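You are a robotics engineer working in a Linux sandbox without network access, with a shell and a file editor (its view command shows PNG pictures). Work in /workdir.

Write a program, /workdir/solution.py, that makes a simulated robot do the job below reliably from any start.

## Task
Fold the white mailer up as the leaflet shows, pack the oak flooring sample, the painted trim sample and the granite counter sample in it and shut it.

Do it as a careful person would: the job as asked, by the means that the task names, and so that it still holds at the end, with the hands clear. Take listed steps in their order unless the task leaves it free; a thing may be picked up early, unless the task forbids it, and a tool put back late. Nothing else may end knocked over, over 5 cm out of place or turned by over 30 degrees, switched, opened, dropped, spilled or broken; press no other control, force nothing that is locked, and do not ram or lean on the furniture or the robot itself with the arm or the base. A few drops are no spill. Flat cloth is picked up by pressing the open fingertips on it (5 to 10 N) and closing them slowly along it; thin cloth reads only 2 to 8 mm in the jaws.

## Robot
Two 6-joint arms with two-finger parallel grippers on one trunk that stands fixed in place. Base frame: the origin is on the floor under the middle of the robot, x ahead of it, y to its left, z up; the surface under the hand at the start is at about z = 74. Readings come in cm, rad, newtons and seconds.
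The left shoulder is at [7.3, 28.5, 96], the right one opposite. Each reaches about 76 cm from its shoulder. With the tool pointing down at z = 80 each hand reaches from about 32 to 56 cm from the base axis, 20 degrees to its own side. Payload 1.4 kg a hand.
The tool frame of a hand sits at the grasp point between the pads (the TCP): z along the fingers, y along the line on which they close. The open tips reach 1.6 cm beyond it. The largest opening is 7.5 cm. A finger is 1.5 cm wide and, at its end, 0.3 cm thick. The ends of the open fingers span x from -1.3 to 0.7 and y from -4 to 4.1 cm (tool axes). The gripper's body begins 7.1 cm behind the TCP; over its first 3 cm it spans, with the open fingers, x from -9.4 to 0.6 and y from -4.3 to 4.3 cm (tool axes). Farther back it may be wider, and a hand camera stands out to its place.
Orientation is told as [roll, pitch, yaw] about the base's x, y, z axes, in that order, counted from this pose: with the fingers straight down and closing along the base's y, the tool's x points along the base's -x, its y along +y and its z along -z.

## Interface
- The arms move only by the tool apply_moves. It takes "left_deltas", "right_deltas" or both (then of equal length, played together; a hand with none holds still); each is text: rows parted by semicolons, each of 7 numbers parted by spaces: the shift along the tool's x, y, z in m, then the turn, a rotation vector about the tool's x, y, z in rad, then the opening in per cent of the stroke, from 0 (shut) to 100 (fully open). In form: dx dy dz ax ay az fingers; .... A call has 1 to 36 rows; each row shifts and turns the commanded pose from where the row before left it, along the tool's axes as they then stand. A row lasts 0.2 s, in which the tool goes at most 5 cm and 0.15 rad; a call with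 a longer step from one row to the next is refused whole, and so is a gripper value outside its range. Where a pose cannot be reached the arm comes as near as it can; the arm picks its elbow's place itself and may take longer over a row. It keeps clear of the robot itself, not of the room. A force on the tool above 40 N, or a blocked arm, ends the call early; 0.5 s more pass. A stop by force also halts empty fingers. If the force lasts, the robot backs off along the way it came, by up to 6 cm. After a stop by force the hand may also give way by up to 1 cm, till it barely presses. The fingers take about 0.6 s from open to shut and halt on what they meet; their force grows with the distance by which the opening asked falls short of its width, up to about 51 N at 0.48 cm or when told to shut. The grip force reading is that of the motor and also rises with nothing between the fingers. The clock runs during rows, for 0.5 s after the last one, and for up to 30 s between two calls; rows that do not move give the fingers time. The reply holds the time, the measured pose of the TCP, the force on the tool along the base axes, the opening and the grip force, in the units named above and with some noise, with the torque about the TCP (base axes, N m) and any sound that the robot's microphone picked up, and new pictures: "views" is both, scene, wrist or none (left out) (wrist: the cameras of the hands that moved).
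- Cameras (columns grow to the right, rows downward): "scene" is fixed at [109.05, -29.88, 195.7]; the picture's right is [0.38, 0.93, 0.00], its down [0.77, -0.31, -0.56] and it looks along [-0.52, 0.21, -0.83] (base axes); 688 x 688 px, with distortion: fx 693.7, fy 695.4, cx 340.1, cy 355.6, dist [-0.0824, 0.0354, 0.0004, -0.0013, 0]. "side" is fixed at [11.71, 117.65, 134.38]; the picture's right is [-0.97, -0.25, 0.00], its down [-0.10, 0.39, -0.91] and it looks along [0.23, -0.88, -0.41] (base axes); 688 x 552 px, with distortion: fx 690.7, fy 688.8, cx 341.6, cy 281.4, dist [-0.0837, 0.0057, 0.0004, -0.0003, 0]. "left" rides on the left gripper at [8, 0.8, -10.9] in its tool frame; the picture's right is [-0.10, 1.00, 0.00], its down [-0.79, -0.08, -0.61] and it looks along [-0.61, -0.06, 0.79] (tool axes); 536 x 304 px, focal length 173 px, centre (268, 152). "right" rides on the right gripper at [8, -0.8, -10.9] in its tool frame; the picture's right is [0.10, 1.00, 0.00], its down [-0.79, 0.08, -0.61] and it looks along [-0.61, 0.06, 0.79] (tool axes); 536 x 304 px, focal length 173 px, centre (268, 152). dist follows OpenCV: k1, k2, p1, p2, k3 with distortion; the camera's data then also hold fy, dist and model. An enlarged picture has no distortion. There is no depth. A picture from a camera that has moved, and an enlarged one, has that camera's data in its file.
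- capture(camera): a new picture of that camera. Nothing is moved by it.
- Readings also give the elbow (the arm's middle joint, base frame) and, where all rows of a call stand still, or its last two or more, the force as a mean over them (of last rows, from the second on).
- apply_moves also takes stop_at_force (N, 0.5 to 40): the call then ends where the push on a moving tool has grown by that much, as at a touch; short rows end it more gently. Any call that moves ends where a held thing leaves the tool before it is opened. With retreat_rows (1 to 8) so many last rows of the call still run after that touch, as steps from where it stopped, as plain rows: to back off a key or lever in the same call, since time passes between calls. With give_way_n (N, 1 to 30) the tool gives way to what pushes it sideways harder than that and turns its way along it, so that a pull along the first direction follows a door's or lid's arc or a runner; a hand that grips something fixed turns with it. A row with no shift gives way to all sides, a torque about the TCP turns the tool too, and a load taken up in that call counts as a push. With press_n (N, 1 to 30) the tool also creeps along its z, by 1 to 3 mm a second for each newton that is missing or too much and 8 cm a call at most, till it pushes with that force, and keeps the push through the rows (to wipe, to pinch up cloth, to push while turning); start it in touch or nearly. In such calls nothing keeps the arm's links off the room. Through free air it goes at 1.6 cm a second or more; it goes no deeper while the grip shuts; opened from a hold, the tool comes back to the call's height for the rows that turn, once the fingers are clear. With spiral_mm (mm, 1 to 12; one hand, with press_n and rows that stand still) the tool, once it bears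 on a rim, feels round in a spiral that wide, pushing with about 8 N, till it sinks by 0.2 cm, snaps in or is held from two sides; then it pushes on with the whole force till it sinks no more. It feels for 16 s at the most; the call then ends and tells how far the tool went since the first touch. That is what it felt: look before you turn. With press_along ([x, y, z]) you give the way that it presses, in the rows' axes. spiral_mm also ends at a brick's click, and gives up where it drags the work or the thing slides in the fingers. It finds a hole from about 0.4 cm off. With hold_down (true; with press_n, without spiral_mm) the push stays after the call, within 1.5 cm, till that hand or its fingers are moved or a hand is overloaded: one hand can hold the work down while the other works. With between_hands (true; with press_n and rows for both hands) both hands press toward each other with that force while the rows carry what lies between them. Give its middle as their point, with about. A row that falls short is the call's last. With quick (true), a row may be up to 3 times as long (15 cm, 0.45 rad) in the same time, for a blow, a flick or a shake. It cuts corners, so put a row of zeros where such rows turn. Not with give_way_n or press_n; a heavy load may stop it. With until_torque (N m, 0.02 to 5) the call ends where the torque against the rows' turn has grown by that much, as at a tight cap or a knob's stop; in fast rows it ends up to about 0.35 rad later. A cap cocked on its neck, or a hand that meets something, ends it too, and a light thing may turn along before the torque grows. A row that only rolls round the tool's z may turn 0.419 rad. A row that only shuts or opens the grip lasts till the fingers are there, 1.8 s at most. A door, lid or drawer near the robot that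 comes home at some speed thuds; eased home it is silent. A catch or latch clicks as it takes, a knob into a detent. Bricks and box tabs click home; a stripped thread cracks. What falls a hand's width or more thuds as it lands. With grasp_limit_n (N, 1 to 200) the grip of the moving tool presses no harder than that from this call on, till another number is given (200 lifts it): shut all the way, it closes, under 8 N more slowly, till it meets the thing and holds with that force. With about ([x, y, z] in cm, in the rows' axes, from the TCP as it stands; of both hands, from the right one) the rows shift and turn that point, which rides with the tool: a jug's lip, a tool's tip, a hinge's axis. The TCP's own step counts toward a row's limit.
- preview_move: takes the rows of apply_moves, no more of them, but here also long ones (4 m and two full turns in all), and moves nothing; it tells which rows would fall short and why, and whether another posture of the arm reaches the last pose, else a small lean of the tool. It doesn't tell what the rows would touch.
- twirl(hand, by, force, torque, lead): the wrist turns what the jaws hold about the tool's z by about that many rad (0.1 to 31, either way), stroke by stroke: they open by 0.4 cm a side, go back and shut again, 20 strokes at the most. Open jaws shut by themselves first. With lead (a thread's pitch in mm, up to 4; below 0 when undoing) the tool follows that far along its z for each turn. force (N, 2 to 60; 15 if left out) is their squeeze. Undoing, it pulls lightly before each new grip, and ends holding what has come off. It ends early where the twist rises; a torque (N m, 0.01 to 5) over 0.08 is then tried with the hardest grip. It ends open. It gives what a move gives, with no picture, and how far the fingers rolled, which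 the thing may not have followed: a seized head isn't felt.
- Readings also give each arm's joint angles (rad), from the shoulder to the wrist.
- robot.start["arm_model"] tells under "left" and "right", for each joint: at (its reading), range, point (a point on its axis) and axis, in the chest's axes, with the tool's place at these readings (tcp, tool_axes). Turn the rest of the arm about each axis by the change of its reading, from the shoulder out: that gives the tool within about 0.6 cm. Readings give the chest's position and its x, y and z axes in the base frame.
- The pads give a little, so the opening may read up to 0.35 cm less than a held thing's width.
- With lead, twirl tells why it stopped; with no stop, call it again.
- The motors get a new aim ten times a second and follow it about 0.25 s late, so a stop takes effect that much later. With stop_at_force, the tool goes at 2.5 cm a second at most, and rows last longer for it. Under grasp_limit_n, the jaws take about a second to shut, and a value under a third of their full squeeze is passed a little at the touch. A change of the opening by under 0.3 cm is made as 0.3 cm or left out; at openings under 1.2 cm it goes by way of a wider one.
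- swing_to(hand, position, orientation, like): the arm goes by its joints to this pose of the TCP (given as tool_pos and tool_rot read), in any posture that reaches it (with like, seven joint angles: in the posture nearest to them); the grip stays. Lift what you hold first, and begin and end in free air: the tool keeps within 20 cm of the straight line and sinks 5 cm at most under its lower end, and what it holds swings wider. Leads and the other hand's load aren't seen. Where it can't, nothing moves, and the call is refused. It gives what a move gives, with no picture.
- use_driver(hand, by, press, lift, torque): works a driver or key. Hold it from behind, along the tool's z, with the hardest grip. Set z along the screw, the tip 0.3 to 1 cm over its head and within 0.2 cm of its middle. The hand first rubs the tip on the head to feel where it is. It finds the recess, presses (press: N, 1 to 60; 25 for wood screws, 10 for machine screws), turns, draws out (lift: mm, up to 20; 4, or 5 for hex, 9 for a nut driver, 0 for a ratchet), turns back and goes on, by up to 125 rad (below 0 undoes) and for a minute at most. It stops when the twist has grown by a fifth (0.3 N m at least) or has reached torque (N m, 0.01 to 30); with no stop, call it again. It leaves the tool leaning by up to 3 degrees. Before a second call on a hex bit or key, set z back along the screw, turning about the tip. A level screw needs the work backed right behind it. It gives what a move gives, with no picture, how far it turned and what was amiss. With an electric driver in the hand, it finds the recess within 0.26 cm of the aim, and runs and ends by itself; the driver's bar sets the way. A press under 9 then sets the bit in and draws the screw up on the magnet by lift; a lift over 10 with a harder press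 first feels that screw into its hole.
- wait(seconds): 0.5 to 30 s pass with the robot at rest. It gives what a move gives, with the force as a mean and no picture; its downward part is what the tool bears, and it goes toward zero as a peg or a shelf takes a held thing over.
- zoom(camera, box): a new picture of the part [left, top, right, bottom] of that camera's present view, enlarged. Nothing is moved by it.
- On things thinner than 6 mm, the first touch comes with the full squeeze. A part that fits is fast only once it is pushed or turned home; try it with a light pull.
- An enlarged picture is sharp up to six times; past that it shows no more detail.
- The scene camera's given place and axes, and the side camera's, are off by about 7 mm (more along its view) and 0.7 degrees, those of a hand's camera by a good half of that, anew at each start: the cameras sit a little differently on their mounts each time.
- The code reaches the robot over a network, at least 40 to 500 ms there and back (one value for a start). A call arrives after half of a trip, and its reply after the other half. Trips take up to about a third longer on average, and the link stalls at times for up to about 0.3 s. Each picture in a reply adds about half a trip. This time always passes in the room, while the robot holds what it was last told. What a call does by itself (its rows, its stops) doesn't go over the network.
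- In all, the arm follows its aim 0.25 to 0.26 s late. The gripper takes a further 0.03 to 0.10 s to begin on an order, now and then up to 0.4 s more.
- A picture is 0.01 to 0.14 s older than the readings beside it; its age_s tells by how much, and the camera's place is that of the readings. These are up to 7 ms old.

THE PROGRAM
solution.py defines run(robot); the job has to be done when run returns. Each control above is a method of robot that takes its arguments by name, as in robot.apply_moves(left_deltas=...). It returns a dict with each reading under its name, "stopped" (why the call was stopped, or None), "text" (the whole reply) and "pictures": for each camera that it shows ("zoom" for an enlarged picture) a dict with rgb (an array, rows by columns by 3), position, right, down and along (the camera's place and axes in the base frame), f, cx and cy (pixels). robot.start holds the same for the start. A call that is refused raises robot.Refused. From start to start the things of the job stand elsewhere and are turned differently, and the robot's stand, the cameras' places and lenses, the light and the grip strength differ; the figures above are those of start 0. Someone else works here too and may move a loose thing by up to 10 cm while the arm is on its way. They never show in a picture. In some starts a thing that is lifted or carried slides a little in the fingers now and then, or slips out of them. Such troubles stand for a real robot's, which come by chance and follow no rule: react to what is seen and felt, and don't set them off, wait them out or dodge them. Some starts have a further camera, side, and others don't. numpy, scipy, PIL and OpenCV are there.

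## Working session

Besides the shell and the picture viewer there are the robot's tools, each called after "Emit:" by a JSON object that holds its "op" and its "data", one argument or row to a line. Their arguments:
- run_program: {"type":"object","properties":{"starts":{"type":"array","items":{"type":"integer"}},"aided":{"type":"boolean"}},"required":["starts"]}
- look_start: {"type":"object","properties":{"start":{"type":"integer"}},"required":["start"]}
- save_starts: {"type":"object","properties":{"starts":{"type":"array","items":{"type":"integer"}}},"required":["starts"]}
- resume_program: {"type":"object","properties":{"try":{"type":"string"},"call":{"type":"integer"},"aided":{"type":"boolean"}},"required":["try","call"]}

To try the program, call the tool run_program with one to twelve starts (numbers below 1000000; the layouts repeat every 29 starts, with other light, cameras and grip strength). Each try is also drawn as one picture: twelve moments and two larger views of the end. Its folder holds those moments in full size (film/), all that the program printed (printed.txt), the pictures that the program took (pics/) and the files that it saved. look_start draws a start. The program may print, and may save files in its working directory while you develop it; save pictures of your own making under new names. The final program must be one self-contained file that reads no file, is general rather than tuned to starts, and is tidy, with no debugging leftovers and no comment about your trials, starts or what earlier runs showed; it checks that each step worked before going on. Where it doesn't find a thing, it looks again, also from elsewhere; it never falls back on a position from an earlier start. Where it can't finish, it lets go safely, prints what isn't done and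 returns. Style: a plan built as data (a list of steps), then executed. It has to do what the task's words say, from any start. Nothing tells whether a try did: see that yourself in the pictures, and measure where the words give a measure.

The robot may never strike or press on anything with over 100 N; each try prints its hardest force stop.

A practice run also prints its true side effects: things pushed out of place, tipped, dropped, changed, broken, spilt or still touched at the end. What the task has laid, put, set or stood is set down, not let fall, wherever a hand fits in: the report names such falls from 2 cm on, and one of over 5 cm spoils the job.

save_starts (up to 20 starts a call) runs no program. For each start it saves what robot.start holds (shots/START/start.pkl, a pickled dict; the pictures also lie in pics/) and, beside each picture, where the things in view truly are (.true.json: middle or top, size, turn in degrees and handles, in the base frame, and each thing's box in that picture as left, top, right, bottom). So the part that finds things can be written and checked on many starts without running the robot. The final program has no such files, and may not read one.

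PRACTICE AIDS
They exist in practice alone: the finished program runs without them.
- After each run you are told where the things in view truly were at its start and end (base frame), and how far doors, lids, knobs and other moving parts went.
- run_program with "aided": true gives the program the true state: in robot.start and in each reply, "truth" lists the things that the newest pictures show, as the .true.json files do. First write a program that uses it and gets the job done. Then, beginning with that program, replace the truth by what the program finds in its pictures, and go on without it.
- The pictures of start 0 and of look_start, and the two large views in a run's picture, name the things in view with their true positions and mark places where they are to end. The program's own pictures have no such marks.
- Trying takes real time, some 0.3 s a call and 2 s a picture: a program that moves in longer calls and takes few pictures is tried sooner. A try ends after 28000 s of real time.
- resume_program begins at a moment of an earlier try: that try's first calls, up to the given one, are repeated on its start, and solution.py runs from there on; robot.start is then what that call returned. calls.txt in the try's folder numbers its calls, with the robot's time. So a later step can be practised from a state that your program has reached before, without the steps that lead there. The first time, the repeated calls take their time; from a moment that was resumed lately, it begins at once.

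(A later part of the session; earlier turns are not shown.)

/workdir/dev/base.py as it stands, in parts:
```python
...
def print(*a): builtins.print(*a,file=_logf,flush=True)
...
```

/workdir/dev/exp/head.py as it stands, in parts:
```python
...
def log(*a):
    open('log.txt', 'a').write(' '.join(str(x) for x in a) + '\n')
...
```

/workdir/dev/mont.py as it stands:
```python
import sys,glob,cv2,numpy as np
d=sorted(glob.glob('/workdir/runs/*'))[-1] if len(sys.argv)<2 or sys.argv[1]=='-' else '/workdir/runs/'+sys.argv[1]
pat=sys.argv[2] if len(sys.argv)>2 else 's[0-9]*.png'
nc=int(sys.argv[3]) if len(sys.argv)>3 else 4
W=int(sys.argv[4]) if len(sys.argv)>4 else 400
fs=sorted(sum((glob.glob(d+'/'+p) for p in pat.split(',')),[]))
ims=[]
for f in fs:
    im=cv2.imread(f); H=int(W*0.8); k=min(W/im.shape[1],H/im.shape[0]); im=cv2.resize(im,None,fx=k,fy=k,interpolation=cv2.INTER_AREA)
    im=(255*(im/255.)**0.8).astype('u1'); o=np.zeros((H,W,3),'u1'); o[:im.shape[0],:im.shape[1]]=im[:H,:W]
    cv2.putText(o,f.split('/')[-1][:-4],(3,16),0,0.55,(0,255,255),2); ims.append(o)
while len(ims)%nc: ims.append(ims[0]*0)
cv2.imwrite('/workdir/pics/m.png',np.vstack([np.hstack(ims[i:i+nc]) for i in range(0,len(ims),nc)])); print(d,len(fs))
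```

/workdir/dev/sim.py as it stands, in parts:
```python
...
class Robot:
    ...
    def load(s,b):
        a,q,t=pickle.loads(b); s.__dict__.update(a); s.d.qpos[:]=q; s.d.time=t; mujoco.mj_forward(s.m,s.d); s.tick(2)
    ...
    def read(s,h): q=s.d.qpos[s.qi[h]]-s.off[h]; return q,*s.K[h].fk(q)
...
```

```bash
cd /workdir; cat > dev/lg.sh <<'E'
#!/bin/bash
# usage: lg.sh 008_start7  -> one line per look
python3 - "$@" <<'P'
import sys,re
t=open('/workdir/runs/%s/log.txt'%sys.argv[1]).read()
t=t.replace(' \n         ',' | ').replace('np.float64','')
t=re.sub(r'\[\s+','[',t); t=re.sub(r'  +',' ',t); t=re.sub(r'\.(\s|\])',r'\1',t)
if len(sys.argv)>2 and sys.argv[2]=='s': t=re.sub(r' \| .*','',t)
print('\n'.join(l[:260] for l in t.split('\n')))
P
E
dev/lg.sh 013_start9
```

```text
start 9 [42.3 -3.1 8 ]
== slide_to [array([40., 0., 0])] call 0
0 sliding t5 [40.7 -1 2 ] tilt 0 | l tip [-2.1 13.8 0.2] gap 0.00 F [6 -4 4] r tip [-2.5 -12.3 0.3] gap 0.00 F [2 -2 6]
1 slid t6 [40.7 -1 2 ] tilt 0 | l tip [-1.8 13.7 4.6] gap 0.00 F [1 -1 -2] r tip [-2.5 -12.1 4.4] gap 0.00 F [0 0 -1]
== fold_front_wall [] call 7
2 front lifted t19 [41.2 -0.9 -1 ] tilt 0 | l tip [-4.2 4.9 9.9] gap 7.48 F [3 -4 -1] r tip [3.2 -2.6 0.2] gap 0.00 F [-0 -0 22]
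3 front folded t31 [41.2 -0.9 -1 ] tilt 0 | l tip [-5.6 6.5 10.6] gap 0.00 F [2 -0 -0] r tip [3.2 -2.6 0.2] gap 0.00 F [1 -2 23]
== fold_front_ear [1] call 17
4 wall held t39 [41.2 -0.9 -1 ] tilt 0 | l tip [-8 12.3 3.8] gap 0.00 F [-0 0 0] r tip [-8.3 -7.7 2.3] gap 0.00 F [4 0 -1]
5 front ear t45 [41.2 -0.9 -1 ] tilt 0 | l tip [-2.2 11.8 10.3] gap 0.00 F [3 -1 -2] r tip [-8.3 -7.7 2.3] gap 0.00 F [1 0 -0]
6 released t47 [41.2 -0.9 -1 ] tilt 0 | l tip [-2.2 11.8 10.2] gap 0.00 F [0 -1 -0] r tip [-5.1 -5.6 10.5] gap 3.00 F [-0 1 -2]
== fold_front_ear [-1] call 26
7 wall held t54 [41.2 -0.9 -1 ] tilt 0 | l tip [-8.4 7.6 2.2] gap 0.00 F [4 -2 -1] r tip [-8.1 -12.4 3.5] gap 0.00 F [0 0 0]
8 front ear t60 [41.2 -0.9 -1 ] tilt 0 | l tip [-8.4 7.6 2.1] gap 0.00 F [1 -1 -0] r tip [-2.2 -11.8 10.1] gap 0.00 F [1 0 -1]
9 released t62 [41.2 -0.9 -1 ] tilt 0 | l tip [-5 5.4 10.5] gap 3.00 F [1 -2 -1] r tip [-2.2 -11.8 10 ] gap 0.00 F [0 1 -1]
== fold_back_ear [1] call 35
10 ear lifted t74 [41.2 -0.9 -1 ] tilt 0 lbe=33 | l tip [8.4 8.1 7.8] gap 4.97 F [-1 0 -2] r tip [2.8 -5.1 -0 ] gap 0.00 F [1 0 23]
11 ear folded t81 [41.2 -0.9 -1 ] tilt 0 lbe=88 | l tip [8.6 8.9 8.6] gap 0.00 F [-7 2 -0] r tip [2.8 -5.1 -0 ] gap 0.00 F [1 -1 23]
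== lift_inner_wall [1] call 42
12 inner lifted t93 [41.2 -0.9 -1 ] tilt 0 lbe=88 liw=19 | l tip [0.4 17.2 9.4] gap 5.02 F [-1 -0 -1] r tip [-0.2 -3.1 -0 ] gap 0.00 F [2 -0 21]
== fold_back_ear [-1] call 49
13 ear lifted t104 [41.2 -0.9 -1 ] tilt 0 lbe=88 liw=19 rbe=33 | l tip [2.6 4.9 -0 ] gap 0.00 F [-0 1 22] r tip [8.4 -7.4 7.9] gap 5.02 F [-4 -2 -2]
14 ear folded t111 [41.2 -0.9 -1 ] tilt 0 lbe=88 liw=19 rbe=89 | l tip [2.6 4.9 -0 ] gap 0.00 F [-0 1 22] r tip [8.6 -8.7 8.8] gap 0.00 F [-2 1 -2]
== lift_inner_wall [-1] call 56
15 inner lifted t123 [41.3 -0.8 -1 ] tilt 0 lbe=88 liw=19 rbe=89 riw=19 | l tip [-0.3 3.2 -0 ] gap 0.00 F [0 2 22] r tip [0.2 -16.9 9.5] gap 4.97 F [0 -0 -1]
== raise_back_wall [] call 63
16 over ear t130 [41.3 -0.8 -1 ] tilt 0 lbe=88 liw=19 rbe=89 riw=19 | l tip [8.5 9.4 7.6] gap 4.05 F [-10 5 -0] r tip [-1.6 -13.5 0.3] gap 0.00 F [1 1 14]
17 back half t135 [41.1 -0.7 -1 ] tilt 0 bw=41 lbe=89 liw=19 rbe=89 riw=19 | l tip [6.6 9.2 3.8] gap 0.19 F [5 -3 1] r tip [-1.4 -13.6 0.3] gap 0.00 F [1 -1 14]
18 over ear t139 [41.1 -0.7 -1 ] tilt 0 bw=41 lbe=89 liw=19 rbe=89 riw=19 | l tip [6.5 9.2 3.8] gap 0.19 F [2 0 3] r tip [6 -8.8 9.6] gap 4.00 F [-3 -1 0]
19 both t142 [40.9 -1.1 -1 ] tilt 0 bw=41 lbe=88 liw=19 rbe=91 riw=19 | l tip [6.7 9.3 3.8] gap 0.22 F [3 -1 2] r tip [6 -8.6 3.5] gap 0.22 F [-3 0 1]
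20 left off t144 [41 -1.1 -2 ] tilt 0 bw=41 lbe=88 liw=19 rbe=91 riw=19 | l tip [1.3 9.2 8.8] gap 4.02 F [4 -1 -3] r tip [6 -8.7 3.6] gap 0.19 F [-2 -1 1]
21 back held t147 [41.3 -1.3 -4 ] tilt 0 bw=89 lbe=88 liw=19 rbe=88 riw=19 | l tip [0.7 9.5 8.7] gap 4.02 F [1 -0 -1] r tip [3 -8.5 3.1] gap 0.19 F [0 1 8]
== roll_side [1] call 82
22 outer up t158 [41.2 -1.3 -4 ] tilt 0 bw=89 lbe=89 low=84 lwt=8 liw=32 rbe=89 riw=19 | l tip [1.1 7.2 12.3] gap 0.00 F [3 -0 -1] r tip [3.1 -8.5 3.1] gap 0.19 F [-0 -0 7]
23 inner down t160 [41.6 -1.4 -6 ] tilt 0 bw=89 lbe=90 low=90 lwt=14 liw=118 rbe=87 riw=19 | l tip [1.5 7.8 4.5] gap 4.02 F [-4 4 3] r tip [3 -8.5 3.1] gap 0.19 F [-2 1 8]
24 pinched t163 [41.5 -1.5 -5 ] tilt 0 bw=89 lbe=90 low=90 lwt=53 liw=126 rbe=88 riw=19 | l tip [1.7 9.1 4.1] gap 0.92 F [-1 3 2] r tip [2.9 -8.5 3.1] gap 0.19 F [-1 0 8]
== release_back_ear [] call 91
25 ear let go t166 [41.6 -1.7 -5 ] tilt 1 bw=89 lbe=90 low=90 lwt=56 liw=124 rbe=87 riw=19 | l tip [1.5 9.3 4 ] gap 0.81 F [1 1 3] r tip [-1.3 -8.8 6 ] gap 2.00 F [3 2 -3]
== roll_side [-1] call 95
26 outer up t177 [41.7 -1.7 -4 ] tilt 1 bw=89 lbe=90 low=90 lwt=57 liw=123 rbe=89 row=86 rwt=9 riw=34 | l tip [1.6 9.2 4 ] gap 0.81 F [-0 1 2] r tip [0.7 -7.2 12 ] gap 0.00 F [-2 -2 1]
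27 inner down t180 [41.7 -1.7 -4 ] tilt 1 bw=89 lbe=90 low=90 lwt=57 liw=123 rbe=89 row=89 rwt=14 riw=130 | l tip [1.6 9.3 4 ] gap 0.81 F [-1 1 2] r tip [2 -7.4 4.3] gap 3.97 F [1 1 1]
28 pinched t182 [41.3 -1.8 -6 ] tilt 0 bw=89 lbe=90 low=90 lwt=57 liw=123 rbe=90 row=90 rwt=55 riw=124 | l tip [1.6 9.4 4.1] gap 0.81 F [0 -1 2] r tip [1.9 -8.4 3.9] gap 0.81 F [-1 -3 0]
```

```bash
cd /workdir && python3 dev/mont.py 013_start9 's[0-9]*.png' 6 330
```

```text
/workdir/runs/013_start9 29
```

View /workdir/pics/m.png

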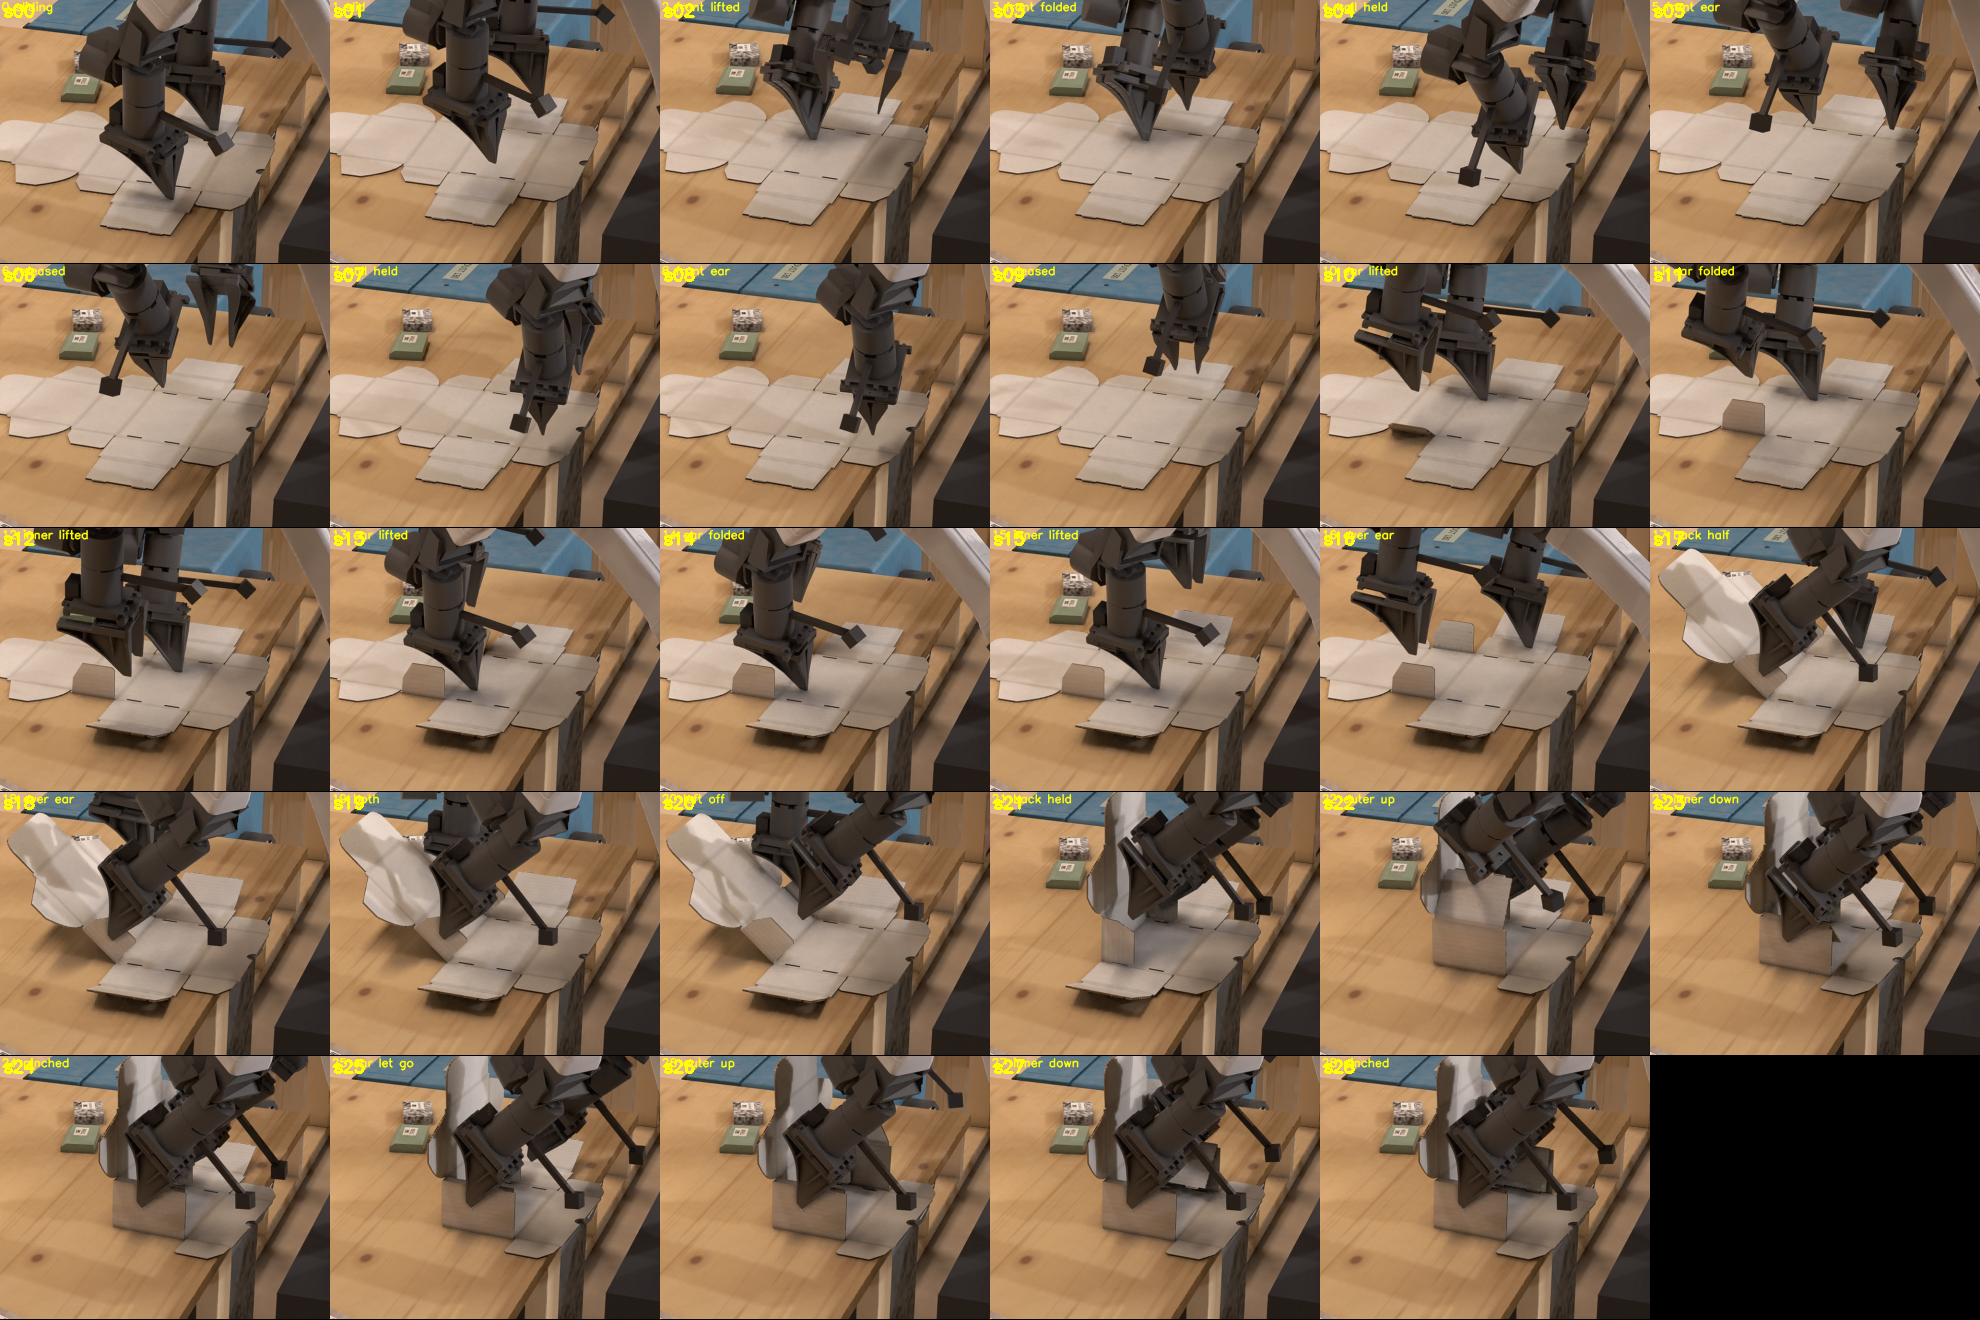

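```bash
cd /workdir && dev/lg.sh 013_start24 | head -42 | cut -c1-190; dev/lg.sh 013_start7 | head -36 | cut -c1-190;  dev/lg.sh 013_start17 | head -18 | cut -c1-190
```

```text
start 24 [41 3.7 -1 ]
== slide_to [array([40., 0., 0])] call 0
0 sliding t5 [40.5 1.7 0 ] tilt 0 | l tip [-2.6 12 0.3] gap 0.00 F [4 2 8] r tip [-1.9 -14.1 0.3] gap 0.00 F [4 6 6]
1 slid t8 [40.5 1.7 0 ] tilt 0 | l tip [-2 11.3 4.6] gap 0.00 F [5 -2 -2] r tip [-2.2 -14.3 4.5] gap 0.00 F [0 1 -1]
== fold_front_wall [] call 7
2 front lifted t22 [41.4 1.8 -4 ] tilt 0 | l tip [-4.8 5.2 10.2] gap 7.50 F [4 -3 -1] r tip [3.2 -2.8 -0.1] gap 0.00 F [-1 -1 23]
3 front folded t35 [41.4 1.9 -4 ] tilt 0 | l tip [-5.6 6.4 10.4] gap 0.00 F [2 -0 -2] r tip [3.2 -2.9 -0.1] gap 0.00 F [-1 -0 24]
== fold_front_ear [1] call 17
4 wall held t45 [41.4 1.9 -4 ] tilt 0 | l tip [-8 12.3 3.8] gap 0.00 F [1 0 1] r tip [-8.1 -7.9 2.2] gap 0.00 F [4 3 -2]
5 front ear t52 [41.4 1.9 -4 ] tilt 0 | l tip [-2.3 12 10.3] gap 0.00 F [-4 0 -2] r tip [-8.1 -7.9 2.1] gap 0.00 F [1 -0 -0]
6 released t54 [41.4 1.9 -4 ] tilt 0 | l tip [-2.2 12 10.3] gap 0.00 F [-1 -0 -1] r tip [-4.9 -5.2 10.6] gap 3.00 F [4 2 -1]
== fold_front_ear [-1] call 26
7 wall held t63 [41.4 1.9 -4 ] tilt 0 | l tip [-8.2 7.1 2.6] gap 0.00 F [3 -2 -2] r tip [-8.1 -12.4 3.6] gap 0.00 F [-1 0 1]
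8 front ear t69 [41.4 1.9 -4 ] tilt 0 | l tip [-8.3 7.1 2.6] gap 0.00 F [1 0 -0] r tip [-2.1 -11.5 10.1] gap 0.00 F [3 -0 -0]
9 released t72 [41.4 1.9 -4 ] tilt 0 | l tip [-5.1 5.3 10.6] gap 3.00 F [0 -0 -2] r tip [-2.1 -11.5 10 ] gap 0.00 F [0 1 0]
== fold_back_ear [1] call 35
10 ear lifted t86 [41.5 1.8 -5 ] tilt 0 | l tip [7.9 7.8 7.7] gap 5.10 F [0 -0 -1] r tip [2.8 -5.2 -0 ] gap 0.00 F [1 -1 24]
11 ear folded t94 [41.5 1.8 -5 ] tilt 0 | l tip [8.5 8.8 8.7] gap 0.00 F [-1 0 -2] r tip [2.8 -5.1 0.1] gap 0.00 F [0 -1 24]
== lift_inner_wall [1] call 42
12 inner lifted t107 [41.5 1.8 -5 ] tilt 0 | l tip [0.3 16.4 9.7] gap 4.96 F [5 -0 -2] r tip [0.1 -3.3 0.1] gap 0.00 F [0 1 22]
== fold_back_ear [-1] call 49
13 ear lifted t121 [41.6 1.9 -4 ] tilt 0 | l tip [2.9 4.9 0.2] gap 0.00 F [2 -1 21] r tip [7.9 -7.7 8 ] gap 5.02 F [8 3 -1]
14 ear folded t129 [41.6 1.9 -4 ] tilt 0 | l tip [2.9 4.9 0.2] gap 0.00 F [1 -1 22] r tip [8.6 -8.6 8.8] gap 0.00 F [-0 1 -1]
== lift_inner_wall [-1] call 56
15 inner lifted t142 [41.6 1.9 -4 ] tilt 0 | l tip [-0.2 3.2 0.2] gap 0.00 F [1 1 23] r tip [0.2 -16.6 9.8] gap 4.98 F [-0 0 -2]
== raise_back_wall [] call 63
16 over ear t151 [41.6 1.9 -4 ] tilt 0 | l tip [8.7 9.5 7.5] gap 4.00 F [-7 3 -1] r tip [-1.7 -13.7 0.1] gap 0.00 F [-0 0 14]
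17 back half t157 [41.6 1.9 -4 ] tilt 0 | l tip [4 9.9 2.3] gap 0.00 F [3 -2 -1] r tip [-1.7 -13.7 0.1] gap 0.00 F [0 -0 12]
18 over ear t162 [41.6 1.9 -4 ] tilt 0 | l tip [3.9 9.9 2.2] gap 0.00 F [0 -0 -1] r tip [8.2 -8.7 7.5] gap 4.00 F [-7 -3 -2]
19 both t166 [41.6 1.9 -4 ] tilt 0 | l tip [3.9 9.9 2.2] gap 0.00 F [1 1 -0] r tip [8.7 -9.2 2.4] gap 0.00 F [-0 -0 1]
20 left off t169 [41.6 1.9 -4 ] tilt 0 | l tip [-1.3 10 7.5] gap 4.00 F [3 -1 -1] r tip [8.7 -9.2 2.4] gap 0.00 F [0 -0 0]
 call 79 stops so far: 1, the hardest at 64 N|stopped in row 13 (right hand): the force on the tool passed its limit at 64 N (the readings are from after the stop); the commanded pose is now
TROUBLE stopped in row 13 (right hand): the force on the tool passed its limit at 64 N (the readings are from after the stop); the commanded pose is now the measured one
 left [-1.25 10.08 7.52] [-0.2 1.1 1.2] [-0.6 0.26 2.34 -0.14 -0.37 -0.38]
 right [3.16 9.44 5.08] [-0.6 -0.6 -0.2] [0.83 0.7 2.41 -1.09 0.82 0.15]
21 TROUBLE t173 [41.6 1.9 -4 ] tilt 0 | l tip [-1.2 10.1 7.5] gap 4.00 F [-0 1 1] r tip [3.2 -9.4 5.1] gap 0.00 F [-1 -1 -0]
== roll_side [1] call 80
 call 81 stops so far: 1, the hardest at 64 N
 call 82 stops so far: 1, the hardest at 64 N
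22 outer up t185 [41.6 1 -3 ] tilt 0 | l tip [0.6 8.2 12 ] gap 0.00 F [5 -0 -1] r tip [2.9 -8.4 5.1] gap 0.00 F [0 -0 2]
 call 84 stops so far: 1, the hardest at 64 N
23 inner down t188 [41.6 1 -3 ] tilt 0 | l tip [1 8.2 3.6] gap 4.00 F [-0 2 -0] r tip [2.9 -8.3 5 ] gap 0.00 F [-1 -1 1]
start 7 [36.2 -7.3 -5 ]
== slide_to [array([37., -2., -3])] call 0
0 sliding t5 [36.7 -3.8 -5 ] tilt 0 | l tip [-2.3 14.3 0.3] gap 0.00 F [3 -4 6] r tip [-1.7 -11.9 0.3] gap 0.00 F [-3 -5 6]
1 slid t7 [36.7 -3.8 -5 ] tilt 0 | l tip [-1.9 14.3 4.6] gap 0.00 F [5 -2 -2] r tip [-0.7 -11.3 4.5] gap 0.00 F [-1 -1 -1]
== fold_front_wall [] call 7
2 front lifted t20 [37.4 -3.6 -8 ] tilt 0 | l tip [-4 4.6 10.2] gap 7.50 F [-1 1 -0] r tip [3.2 -3 -0 ] gap 0.00 F [-2 -1 22]
3 front folded t31 [37.4 -3.6 -8 ] tilt 0 | l tip [-5.5 6.4 10.5] gap 0.00 F [3 -2 -3] r tip [3.1 -3 -0.1] gap 0.00 F [-0 -2 22]
== fold_front_ear [1] call 17
4 wall held t39 [37.4 -3.6 -8 ] tilt 0 | l tip [-8.1 12.3 3.6] gap 0.00 F [0 0 1] r tip [-7.9 -8.1 2.7] gap 0.00 F [3 0 1]
5 front ear t45 [37.4 -3.6 -8 ] tilt 0 | l tip [-2.3 11.9 10.2] gap 0.00 F [1 -0 -2] r tip [-7.9 -8.1 2.8] gap 0.00 F [1 0 -0]
6 released t47 [37.4 -3.6 -8 ] tilt 0 | l tip [-2.2 11.9 10.2] gap 0.00 F [0 -1 -0] r tip [-5 -5.4 10.7] gap 2.99 F [4 3 -0]
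== fold_front_ear [-1] call 26
7 wall held t54 [37.4 -3.6 -8 ] tilt 0 | l tip [-8.4 7.6 2.2] gap 0.00 F [3 0 -0] r tip [-8.1 -12.4 3.6] gap 0.00 F [0 -0 0]
8 front ear t60 [37.4 -3.6 -8 ] tilt 0 | l tip [-8.4 7.6 2.1] gap 0.00 F [0 -1 -0] r tip [-2.1 -11.8 10.1] gap 0.00 F [-3 1 -2]
9 released t62 [37.4 -3.6 -8 ] tilt 0 | l tip [-5.1 5.4 10.5] gap 2.99 F [-3 2 -2] r tip [-2.1 -11.8 10.2] gap 0.00 F [-1 0 -1]
== fold_back_ear [1] call 35
10 ear lifted t73 [37.4 -3.6 -8 ] tilt 0 lbe=32 | l tip [8.5 7.4 8 ] gap 5.00 F [8 -3 -1] r tip [2.9 -5.3 -0 ] gap 0.00 F [1 -0 23]
11 ear folded t80 [37.4 -3.6 -8 ] tilt 0 lbe=91 | l tip [8.6 8.9 8.8] gap 0.00 F [-1 0 -2] r tip [2.8 -5.2 -0 ] gap 0.00 F [1 -1 22]
== lift_inner_wall [1] call 42
12 inner lifted t92 [37.4 -3.6 -8 ] tilt 0 lbe=91 liw=18 | l tip [0.2 16.9 9.3] gap 5.02 F [1 1 -2] r tip [-0.1 -3.3 -0 ] gap 0.00 F [1 -0 22]
== fold_back_ear [-1] call 49
13 ear lifted t102 [37.6 -3.5 -7 ] tilt 0 lbe=91 liw=18 | l tip [2.7 4.8 0 ] gap 0.00 F [1 -0 21] r tip [8.2 -7.6 7.9] gap 5.03 F [-2 -1 -1]
14 ear folded t109 [37.6 -3.5 -7 ] tilt 0 lbe=91 liw=18 | l tip [2.7 4.8 0 ] gap 0.00 F [2 -0 21] r tip [8.8 -8.7 8.8] gap 0.00 F [-1 0 -2]
== lift_inner_wall [-1] call 56
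15 inner lifted t121 [37.6 -3.4 -7 ] tilt 0 lbe=91 liw=18 | l tip [-0.2 3.1 0.1] gap 0.00 F [1 -0 22] r tip [0.6 -16.9 9.5] gap 5.05 F [4 0 -2]
== raise_back_wall [] call 63
16 over ear t127 [37.6 -3.4 -7 ] tilt 0 lbe=91 liw=18 | l tip [8.5 9.4 7.6] gap 4.05 F [-8 5 -0] r tip [-1.6 -13.6 0 ] gap 0.00 F [-0 0 11]
17 back half t132 [37.5 -3.3 -6 ] tilt 0 bw=42 lbe=90 liw=18 | l tip [6.4 8.5 4.7] gap 0.20 F [-3 -1 11] r tip [-1.7 -13.6 0 ] gap 0.00 F [1 1 7]
18 over ear t135 [37.5 -3.3 -6 ] tilt 0 bw=42 lbe=90 liw=18 | l tip [6.4 8.4 4.7] gap 0.20 F [-2 0 8] r tip [6.1 -8.8 9.6] gap 4.01 F [-2 -1 -0]
19 both t138 [37.5 -3.3 -6 ] tilt 0 bw=42 lbe=90 liw=18 | l tip [6.4 8.4 4.7] gap 0.20 F [-2 0 8] r tip [6.2 -9.1 3.8] gap 0.00 F [-1 1 -0]
20 left off t140 [37.3 -3.4 -7 ] tilt 18 bw=17 lbe=90 liw=18 | l tip [1.3 8.7 9.7] gap 4.00 F [2 -3 -2] r tip [6.5 -8.9 3.8] gap 0.00 F [0 0 -0]
21 back held t143 [37.1 -3.3 -7 ] tilt 6 bw=17 lbe=90 liw=18 | l tip [1.5 8.6 9.7] gap 4.00 F [1 -0 -1] r tip [1.4 -10.5 1.1] gap 0.00 F [-1 -2 3]
== roll_side [1] call 82
22 outer up t153 [35.5 -12.3 -7 ] tilt 6 bw=17 lbe=90 low=24 lwt=12 liw=38 rfe=3 rbe=3 row=5 | l tip [1.3 16.7 11.8] gap 0.00 F [-3 3 1] r tip [1.8 -1.5 1 ] gap 0.00 F [0 0 2]
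 call 86 left hand out of reach, approached as far as the arm can: row 16 (row 16: the arm would meet the other arm; short by 0.6 cm and 0.087 rad)
TROUBLE the left hand fell short
start 17 [42.9 -3.2 2 ]
== slide_to [array([40., 0., 0])] call 0
0 sliding t7 [41.5 -1.6 0 ] tilt 0 | l tip [-2.4 13.5 0.3] gap 0.00 F [4 -3 5] r tip [-2.6 -12.2 0.3] gap 0.00 F [6 -2 8]
1 slid t9 [41.4 -1.6 0 ] tilt 0 | l tip [-3.1 14.2 4.4] gap 0.00 F [5 -3 -3] r tip [-3 -11.5 4.2] gap 0.00 F [0 -1 -2]
== fold_back_ear [1] call 7
2 ear lifted t20 [41.5 -1.7 -1 ] tilt 0 | l tip [7.5 7.7 7.8] gap 5.00 F [-2 1 -3] r tip [2.7 -5 -0 ] gap 0.00 F [3 2 21]
3 ear folded t26 [41.5 -1.7 -1 ] tilt 0 | l tip [8.6 8.8 8.7] gap 0.00 F [-1 -0 -1] r tip [2.7 -5 -0 ] gap 0.00 F [1 -0 22]
== lift_inner_wall [1] call 14
4 inner lifted t38 [41.5 -1.7 -1 ] tilt 0 liw=19 | l tip [0.2 17.1 9.5] gap 5.00 F [-3 1 -2] r tip [-0.2 -3.4 0 ] gap 0.00 F [2 2 22]
== fold_back_ear [-1] call 21
5 ear lifted t50 [41.6 -1.6 0 ] tilt 0 liw=19 | l tip [2.7 4.8 0 ] gap 0.00 F [-0 -1 23] r tip [8.2 -6.8 7.9] gap 4.96 F [-1 -1 -1]
6 ear folded t57 [41.6 -1.6 0 ] tilt 0 liw=19 | l tip [2.7 4.8 0 ] gap 0.00 F [0 2 22] r tip [8.5 -8.5 8.6] gap 0.00 F [7 2 -1]
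== lift_inner_wall [-1] call 28
7 inner lifted t69 [41.6 -1.6 0 ] tilt 0 liw=19 riw=19 | l tip [-0.2 3.3 0 ] gap 0.00 F [1 0 23] r tip [0.2 -16.7 9.6] gap 5.03 F [5 1 -2]
== raise_back_wall [] call 35
8 over ear t77 [41.6 -1.6 0 ] tilt 0 liw=19 riw=19 | l tip [8.5 9.4 7.7] gap 3.96 F [0 -0 1] r tip [-1.6 -13.7 0.4] gap 0.00 F [-1 0 14]
9 back half t82 [41.6 -1.6 0 ] tilt 0 liw=19 riw=19 | l tip [4.9 9.7 1.9] gap 0.00 F [4 -2 -2] r tip [-1.6 -13.7 0.4] gap 0.00 F [-1 0 14]
10 over ear t85 [41.6 -1.6 0 ] tilt 0 liw=19 riw=19 | l tip [4.8 9.7 1.9] gap 0.00 F [2 -0 -0] r tip [8.4 -9 7.3] gap 4.00 F [6 3 0]
```

```bash
cd /workdir && cat > dev/calls.py <<'E'
import sys,pickle,numpy as np
from scipy.spatial.transform import Rotation as Rot
np.set_printoptions(suppress=True,precision=2,linewidth=200)
R=pickle.load(open('/workdir/runs/%s/rec.pkl'%sys.argv[1],'rb')); h=sys.argv[2]; fin=int(sys.argv[3]); sd=1 if h=='left' else -1
box=None
for i,(n,kw,r,p) in enumerate(R):
    for t in r.get('truth') or []:
        if t['name']=='white mailer': box=t
    if str(i) in sys.argv[4:] and h+'_tool_pos' in r:
        B=Rot.from_euler('z',box['yaw']+90,degrees=True).as_matrix(); T=Rot.from_euler('xyz',r[h+'_tool_rot']).as_matrix()@np.diag([-1,1,-1.])
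        tip=B.T@(np.array(r[h+'_tool_pos'])+T@[0,sd*fin*r[h+'_gripper_width']/2,1.6]-[*box['centre'][:2],74])
        print(sys.argv[1],i,'tip',tip,'F',B.T@r[h+'_force'],'rot',np.degrees(Rot.from_matrix(B.T@T@np.diag([-1,1,-1.])).as_euler('xyz')).round(0),'gap',r[h+'_gripper_width'])
E
for s in 9 7 24; do python3 dev/calls.py 013_start$s left 1 36 37 38 43 44 45;  python3 dev/calls.py 013_start$s right 1 50 51 52 57 58 59; python3 dev/calls.py 013_start$s left -1 8 9 10; done; grep -n "def lift" -A32 dev/base.py | head -60; ls runs/009_start3 runs/010_start10
```

```text
013_start9 36 tip [ 8.48 15.37  2.17] F [-0.1 -0.2  0.7] rot [-10.  -8.   0.] gap 4.97
013_start9 37 tip [ 8.44 15.41  0.  ] F [ 1.61 -0.77  5.2 ] rot [-10.  -8.   0.] gap 4.94
013_start9 38 tip [ 8.26 13.69  0.15] F [0.47 7.61 1.  ] rot [-9. -8. -0.] gap 5.02
013_start9 43 tip [-0.03 25.31  2.43] F [0.4  0.21 0.3 ] rot [-10.   0.  -0.] gap 5.02
013_start9 44 tip [-0.05 25.47 -0.01] F [0.5  0.01 5.3 ] rot [-10.  -0.   0.] gap 5.02
013_start9 45 tip [-0.02 23.71  0.01] F [-3.44  8.24  3.  ] rot [-9. -0. -0.] gap 5.1
013_start9 50 tip [  8.42 -15.68   2.48] F [0.1 0.  1.3] rot [10. -8.  0.] gap 5.02
013_start9 51 tip [  8.52 -15.54   0.09] F [3.48 1.16 5.3 ] rot [10. -8. -0.] gap 5.02
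013_start9 52 tip [  8.28 -13.11   0.22] F [-5.43 -9.7   2.7 ] rot [10. -8.  0.] gap 5.08
013_start9 57 tip [ -0.03 -25.3    2.49] F [0.18 1.   1.3 ] rot [10.  0.  0.] gap 4.97
013_start9 58 tip [ -0.   -25.33  -0.12] F [0.7  0.21 5.  ] rot [10.  0.  0.] gap 4.97
013_start9 59 tip [ -0.2  -23.4   -0.04] F [ 1.33 -7.68  2.1 ] rot [10.  1.  0.] gap 5.02
013_start9 8 tip [-13.88   5.13   2.27] F [ 0.57 -0.92  1.5 ] rot [  7.  -7. -91.] gap 7.48
013_start9 9 tip [-14.18   5.37  -0.45] F [ 0.88 -0.63  1.9 ] rot [  6.  -7. -90.] gap 7.48
013_start9 10 tip [-11.8    5.32   0.  ] F [-5.9   0.21 -1.1 ] rot [  7.  -8. -90.] gap 7.51
013_start7 36 tip [ 8.37 15.64  2.16] F [-2.01  1.33  0.6 ] rot [-10.  -8.   0.] gap 5.0
013_start7 37 tip [ 8.41 15.49  0.1 ] F [2.09 0.19 5.8 ] rot [-10.  -8.   0.] gap 5.0
013_start7 38 tip [ 8.34 12.94  0.27] F [6.47 3.53 1.3 ] rot [-10.  -8.  -1.] gap 5.05
013_start7 43 tip [ 0.05 25.33  2.42] F [ 0.28 -1.27  0.4 ] rot [-10.   0.  -0.] gap 5.02
013_start7 44 tip [ 0.01 25.4  -0.08] F [ 1.36 -0.31  3.9 ] rot [-10.   0.  -0.] gap 5.02
013_start7 45 tip [-0.07 23.29 -0.06] F [-1.64  8.05  4.8 ] rot [-10.   0.  -0.] gap 5.08
013_start7 50 tip [  8.44 -15.79   2.4 ] F [-0.17 -0.23  2.9 ] rot [10. -8. -0.] gap 5.03
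013_start7 51 tip [  8.44 -15.61  -0.13] F [-0.93  0.17  4.1 ] rot [10. -8.  0.] gap 5.03
013_start7 52 tip [  7.83 -13.69   0.03] F [-4.63 -9.03  0.3 ] rot [10. -7. -1.] gap 5.08
013_start7 57 tip [ -0.01 -25.39   2.54] F [ 0.01 -0.1  -0.1 ] rot [10.  0. -0.] gap 5.05
013_start7 58 tip [  0.05 -25.36   0.  ] F [1.74 0.62 5.6 ] rot [10.  0.  0.] gap 5.03
013_start7 59 tip [  0.1  -23.79   0.01] F [-6.24 -7.42  2.5 ] rot [ 9. -0.  0.] gap 5.1
013_start7 8 tip [-13.98   5.15   2.42] F [1.39 0.22 1.5 ] rot [  6.  -7. -91.] gap 7.5
013_start7 9 tip [-13.9    5.01   0.22] F [ 1.31 -0.09  5.5 ] rot [  6.  -8. -90.] gap 7.5
013_start7 10 tip [-12.24   4.15   0.53] F [-6.03  1.98  0.6 ] rot [  7.  -8. -87.] gap 7.5
013_start24 36 tip [ 8.33 15.55  2.23] F [0.59 0.14 0.5 ] rot [-10.  -8.   0.] gap 5.1
013_start24 37 tip [ 8.39 15.62 -0.08] F [-1.1  -0.08  5.5 ] rot [-10.  -8.   0.] gap 5.1
013_start24 38 tip [ 7.75 13.59  0.03] F [-8.83  9.17  1.9 ] rot [-9. -7.  1.] gap 5.16
013_start24 43 tip [-0.15 25.52  2.13] F [ 0.33 -0.27  0.6 ] rot [-10.   0.  -0.] gap 4.96
013_start24 44 tip [ 0.12 25.46 -0.03] F [1.46 0.53 5.2 ] rot [-10.  -0.  -0.] gap 4.96
013_start24 45 tip [-0.02 23.56  0.02] F [-3.36  8.54  1.5 ] rot [-9. -0. -0.] gap 5.02
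013_start24 50 tip [  8.69 -15.8    2.48] F [-1.38 -0.32  1.7 ] rot [10. -8.  0.] gap 5.02
013_start24 51 tip [  8.53 -15.71  -0.1 ] F [-3.66 -1.73  5.4 ] rot [ 9. -8.  0.] gap 5.02
013_start24 52 tip [  7.55 -13.95   0.  ] F [-3.01 -8.53  0.3 ] rot [ 9. -7. -1.] gap 5.08
013_start24 57 tip [  0.26 -25.22   2.62] F [0.88 0.36 0.4 ] rot [10.  0. -0.] gap 4.98
013_start24 58 tip [  0.11 -25.37   0.05] F [ 0.93 -0.44  4.8 ] rot [10. -0. -0.] gap 4.96
013_start24 59 tip [ -0.11 -23.78   0.12] F [ 2.87 -6.62 -1.9 ] rot [ 9.  0. -0.] gap 5.04
013_start24 8 tip [-13.85   4.9    2.6 ] F [-0.2  1.3  2.1] rot [  6.  -8. -90.] gap 7.5
013_start24 9 tip [-13.92   5.12   0.06] F [-0.3 -1.4  4.4] rot [  6.  -8. -90.] gap 7.48
013_start24 10 tip [-12.7    4.97   0.3 ] F [-3.49 -0.28 -1.4 ] rot [  6.  -7. -86.] gap 7.5
runs/009_start3:
calls.txt
film
film.png
log.pkl
log.txt
pics
prev.pkl
printed.txt
solution.py

runs/010_start10:
calls.txt
film
film.png
log.pkl
log.txt
pics
printed.txt
s00.png
s01.png
s02.png
s03.png
s04.png
s05.png
s06.png
s07.png
s08.png
solution.py
```

```bash
cd /workdir && grep -n "def " runs/010_start10/solution.py; awk '/def lift/,/def [a-km-z]/' runs/010_start10/solution.py | head -50; grep -n "def push" -A12 runs/010_start10/solution.py;  grep -n "def hold" -A12 runs/010_start10/solution.py
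```

```text
4:def rot_of(rpy): return Rot.from_euler('xyz',rpy).as_matrix()@R0
5:def rv(v): return Rot.from_rotvec(v).as_matrix()
6:def logr(R): return Rot.from_matrix(R).as_rotvec()
8:    def __init__(s,robot):
13:    def pose(s,h): return np.array(s.last[h+'_tool_pos'],float),rot_of(s.last[h+'_tool_rot'])
14:    def rows(s,h,path):
19:    def line(s,h,p,R=None,g=None,v=3.,w=0.14,start=None):
23:    def play(s,paths,**kw):
35:    def go(s,h,p,R=None,g=None,v=3.,**kw): return s.play({h:s.line(h,p,R,g,v)},**kw)
36:    def show(s,h,tag=''):
40:def project(cam,P):
46:def zoom_at(robot,name,P,rad):
50:def Rz(a): return rv([0,0,a])
51:def frame(z,y):
55:    def __init__(s,b): s.b=b; s.T={}; s.upd(b.last)
56:    def upd(s,r):
59:    def w(s,p): return s.c+s.R@np.array(p,float)
60:    def loc(s,p): return s.R.T@(np.array(p,float)-s.c)
61:    def ang(s,tag='',r=None):
66:def tipgo(b,B,h,p,R,g=None,v=3.,tip=TIP,**kw):
68:def tipof(b,B,h,tip=TIP):
73:def print(*a): builtins.print(*a,file=_logf,flush=True)
75:    def __init__(s,robot,B): s.r=robot; s.B=B; s.n=0
76:    def __call__(s,tag,P=(0,8,3),rad=18,cam='side'):
78:def path(b,B,h,pts,R,tip,g=None,v=.5,**kw):
84:def play2(s,paths,**kw):
91:def run(robot):
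95:    def hold(h,p,lean):
97:    def lift(h,e,d,r,ysign,N=7.5,angs=(8,16,26,36,48,60)):
108:    def over(h,H,d,r,ysign,seq,tilt=25):
    def lift(h,e,d,r,ysign,N=7.5,angs=(8,16,26,36,48,60)):
        e=np.array([*e,0.]); d=np.array([*d,0.]); t=rad(10)
        R=frame(d*np.sin(t)-Z*np.cos(t),-d*ysign); tip=np.array([-.3,3.75*ysign,1.6])
        tipgo(b,B,h,e-2*d+4*Z,R,100,v=4,tip=tip)
        path(b,B,h,[e-2*d-.4*Z,e+(N/2.7+.8)*d-.3*Z],R,tip,v=.9); e=tipof(b,B,h,tip); b.show(h,e); pts=[]
        for a in angs:
            a=rad(a); u=-d*np.cos(a)+Z*np.sin(a); w=d*np.sin(a)+Z*np.cos(a); F=-N*u+min(N/3,a*8)*w
            pts.append(e+d*r+r*u+d*((F@d)/2.7+.5)+Z*(F[2]/7+.5))
        path(b,B,h,pts,R,tip,v=.5); p=tipof(b,B,h,tip); b.show(h,p); snap('lifted',e+d*r,12)
        path(b,B,h,[p-d*1+3*Z],R,tip,v=1.5); snap('rel',e+d*r,12)
        return e+d*r
    def over(h,H,d,r,ysign,seq,tilt=25):
95:    def hold(h,p,lean):
96-        RH=frame([0,lean,-1],[0,1,0]); tipgo(b,B,h,[*p,5],RH,0,v=4); tipgo(b,B,h,[p[0],p[1],-3.6],RH,0,v=1.5); b.show(h)
97-    def lift(h,e,d,r,ysign,N=7.5,angs=(8,16,26,36,48,60)):
98-        e=np.array([*e,0.]); d=np.array([*d,0.]); t=rad(10)
99-        R=frame(d*np.sin(t)-Z*np.cos(t),-d*ysign); tip=np.array([-.3,3.75*ysign,1.6])
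100-        tipgo(b,B,h,e-2*d+4*Z,R,100,v=4,tip=tip)
101-        path(b,B,h,[e-2*d-.4*Z,e+(N/2.7+.8)*d-.3*Z],R,tip,v=.9); e=tipof(b,B,h,tip); b.show(h,e); pts=[]
102-        for a in angs:
103-            a=rad(a); u=-d*np.cos(a)+Z*np.sin(a); w=d*np.sin(a)+Z*np.cos(a); F=-N*u+min(N/3,a*8)*w
104-            pts.append(e+d*r+r*u+d*((F@d)/2.7+.5)+Z*(F[2]/7+.5))
105-        path(b,B,h,pts,R,tip,v=.5); p=tipof(b,B,h,tip); b.show(h,p); snap('lifted',e+d*r,12)
106-        path(b,B,h,[p-d*1+3*Z],R,tip,v=1.5); snap('rel',e+d*r,12)
107-        return e+d*r
```

```bash
cd /workdir && grep -B3 -A1 "lifted" runs/009_start3/log.txt runs/009_start10/log.txt runs/009_start24/log.txt runs/010_start*/log.txt | sed 's/ q \[[^]]*\]//; s/runs.//; s/.log.txt//' | cut -c1-220 | grep -v '^--' | head -40; python3 dev/calls.py 013_start24 left 1 39 46;
```

```text
009_start24- left t 4.2 p [42.92 12.11 75.85] err [ 0.07 -0.22  3.99] rerr [-2.7  1.1  0.9] F [-4.3, 5.7, 18.5] w 0.0  
009_start24-[-11.19  -4.95  -0.02] right t 10.8 p [33.33 -1.34 75.88] err [-2.68 -0.83 -0.05] rerr [-2.   5.5 -0. ] F [-5.2, -2.5, 1.8] w 7.5  
009_start24-[-4.72 -4.48  5.7 ] right t 15.0 p [39.63 -1.1  81.89] err [-0.16  0.43 -0.02] rerr [ 1.   0.6 -0.1] F [-0.9, -1.3, 0.3] w 7.5  
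009_start24:  ANG 0 lifted [43.0, 3.1, 74.1] -80.0 0 {}
009_start24-  ANG 1 rel [43.0, 3.1, 74.1] -80.0 0 {}
010_start2- right t 4.4 p [ 28.74 -13.22  75.45] err [-0.11 -0.23  3.5 ] rerr [ 1.4  1.8 -1. ] F [-3.5, -11.0, 34.6] w 0.0  
010_start2-[ 8.17 14.17  0.18] left t 9.9 p [35.85  4.42 75.94] err [-0.45  3.61  0.01] rerr [7.5 1.4 0.1] F [-1.3, 8.4, 2.7] w 7.49  
010_start2-[ 8.21 12.48  4.05] left t 13.7 p [35.98  2.75 79.85] err [-0.18  3.18 -0.51] rerr [ 6.9  0.8 -0.1] F [-2.9, 7.6, 3.7] w 7.49  
010_start2:  ANG 0 lifted [28.7, -6.6, 74.1] -86.0 0 {'Lback ear': 51}
010_start2-  ANG 1 rel [28.7, -6.6, 74.1] -86.0 0 {'Lback ear': 23}
010_start3- right t 3.8 p [29.33 -2.89 76.  ] err [ 0.15 -0.02  4.05] rerr [ 1.8  1.4 -0.1] F [-2.9, -11.6, 28.1] w 0.0  
010_start3-[ 8.28 13.32 -0.02] left t 8.6 p [38.03 12.91 75.86] err [-0.    2.84 -0.07] rerr [ 5.7 -0.1  0.2] F [-1.1, 7.9, 1.0] w 7.49  
010_start3-[ 8.27 11.38  4.1 ] left t 12.1 p [37.93 10.95 79.92] err [ 0.09  2.94 -0.24] rerr [ 6.6 -0.3  0. ] F [-1.3, 4.7, 2.8] w 7.49  
010_start3:  ANG 0 lifted [29.7, 3.5, 74.1] -92.0 0 {'Lback ear': 54}
010_start3-  ANG 1 rel [29.7, 3.5, 74.1] -92.0 0 {'Lback ear': 27}
010_start4- right t 3.9 p [ 30.26 -13.86  75.33] err [-0.06 -0.16  3.38] rerr [ 0.3  1.2 -0.1] F [-4.7, -9.7, 33.6] w 0.0  
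010_start4-[ 8.48 14.33  0.3 ] left t 8.6 p [40.85  2.19 76.11] err [0.57 3.77 0.18] rerr [ 6.8 -0.2  0.1] F [-3.5, 11.3, 3.0] w 7.5  
010_start4-[ 8.52 12.52  4.38] left t 12.0 p [40.65  0.41 80.21] err [ 0.42  3.05 -0.27] rerr [ 6.4 -0.6  0. ] F [1.5, 4.3, 3.3] w 7.5  
010_start4:  ANG 0 lifted [31.4, -7.4, 74.1] -97.0 0 {'Lback ear': 54}
010_start4-  ANG 1 rel [31.4, -7.4, 74.1] -97.0 0 {'Lback ear': 26}
010_start7- right t 3.5 p [ 35.61 -13.77  75.62] err [ 0.27 -0.13  3.67] rerr [ 1.5  0.9 -0.6] F [-2.1, -5.4, 23.7] w 0.0  
010_start7-[ 8.45 12.95  0.03] left t 8.3 p [45.19  1.34 76.02] err [0.32 2.52 0.09] rerr [4.  0.5 0.4] F [-3.2, 7.7, 2.6] w 7.5  
010_start7-[8.6  9.71 4.8 ] left t 11.7 p [45.03 -1.88 80.82] err [0.33 1.73 0.61] rerr [ 3.4 -0.5  0.4] F [-4.4, 4.9, 3.1] w 7.5  
010_start7:  ANG 0 lifted [36.2, -7.3, 74.1] -95.0 0 {'Lback ear': 70}
010_start7-  ANG 1 rel [36.2, -7.3, 74.1] -95.0 0 {'Lback ear': 32}
013_start24 39 tip [ 7.94 10.27  7.28] F [ 0.03 -0.3  -0.8 ] rot [-10.  -8.   1.] gap 5.1
013_start24 46 tip [ 0.28 18.88  9.3 ] F [ 4.71  0.11 -1.7 ] rot [-10.  -1.  -0.] gap 4.96
```

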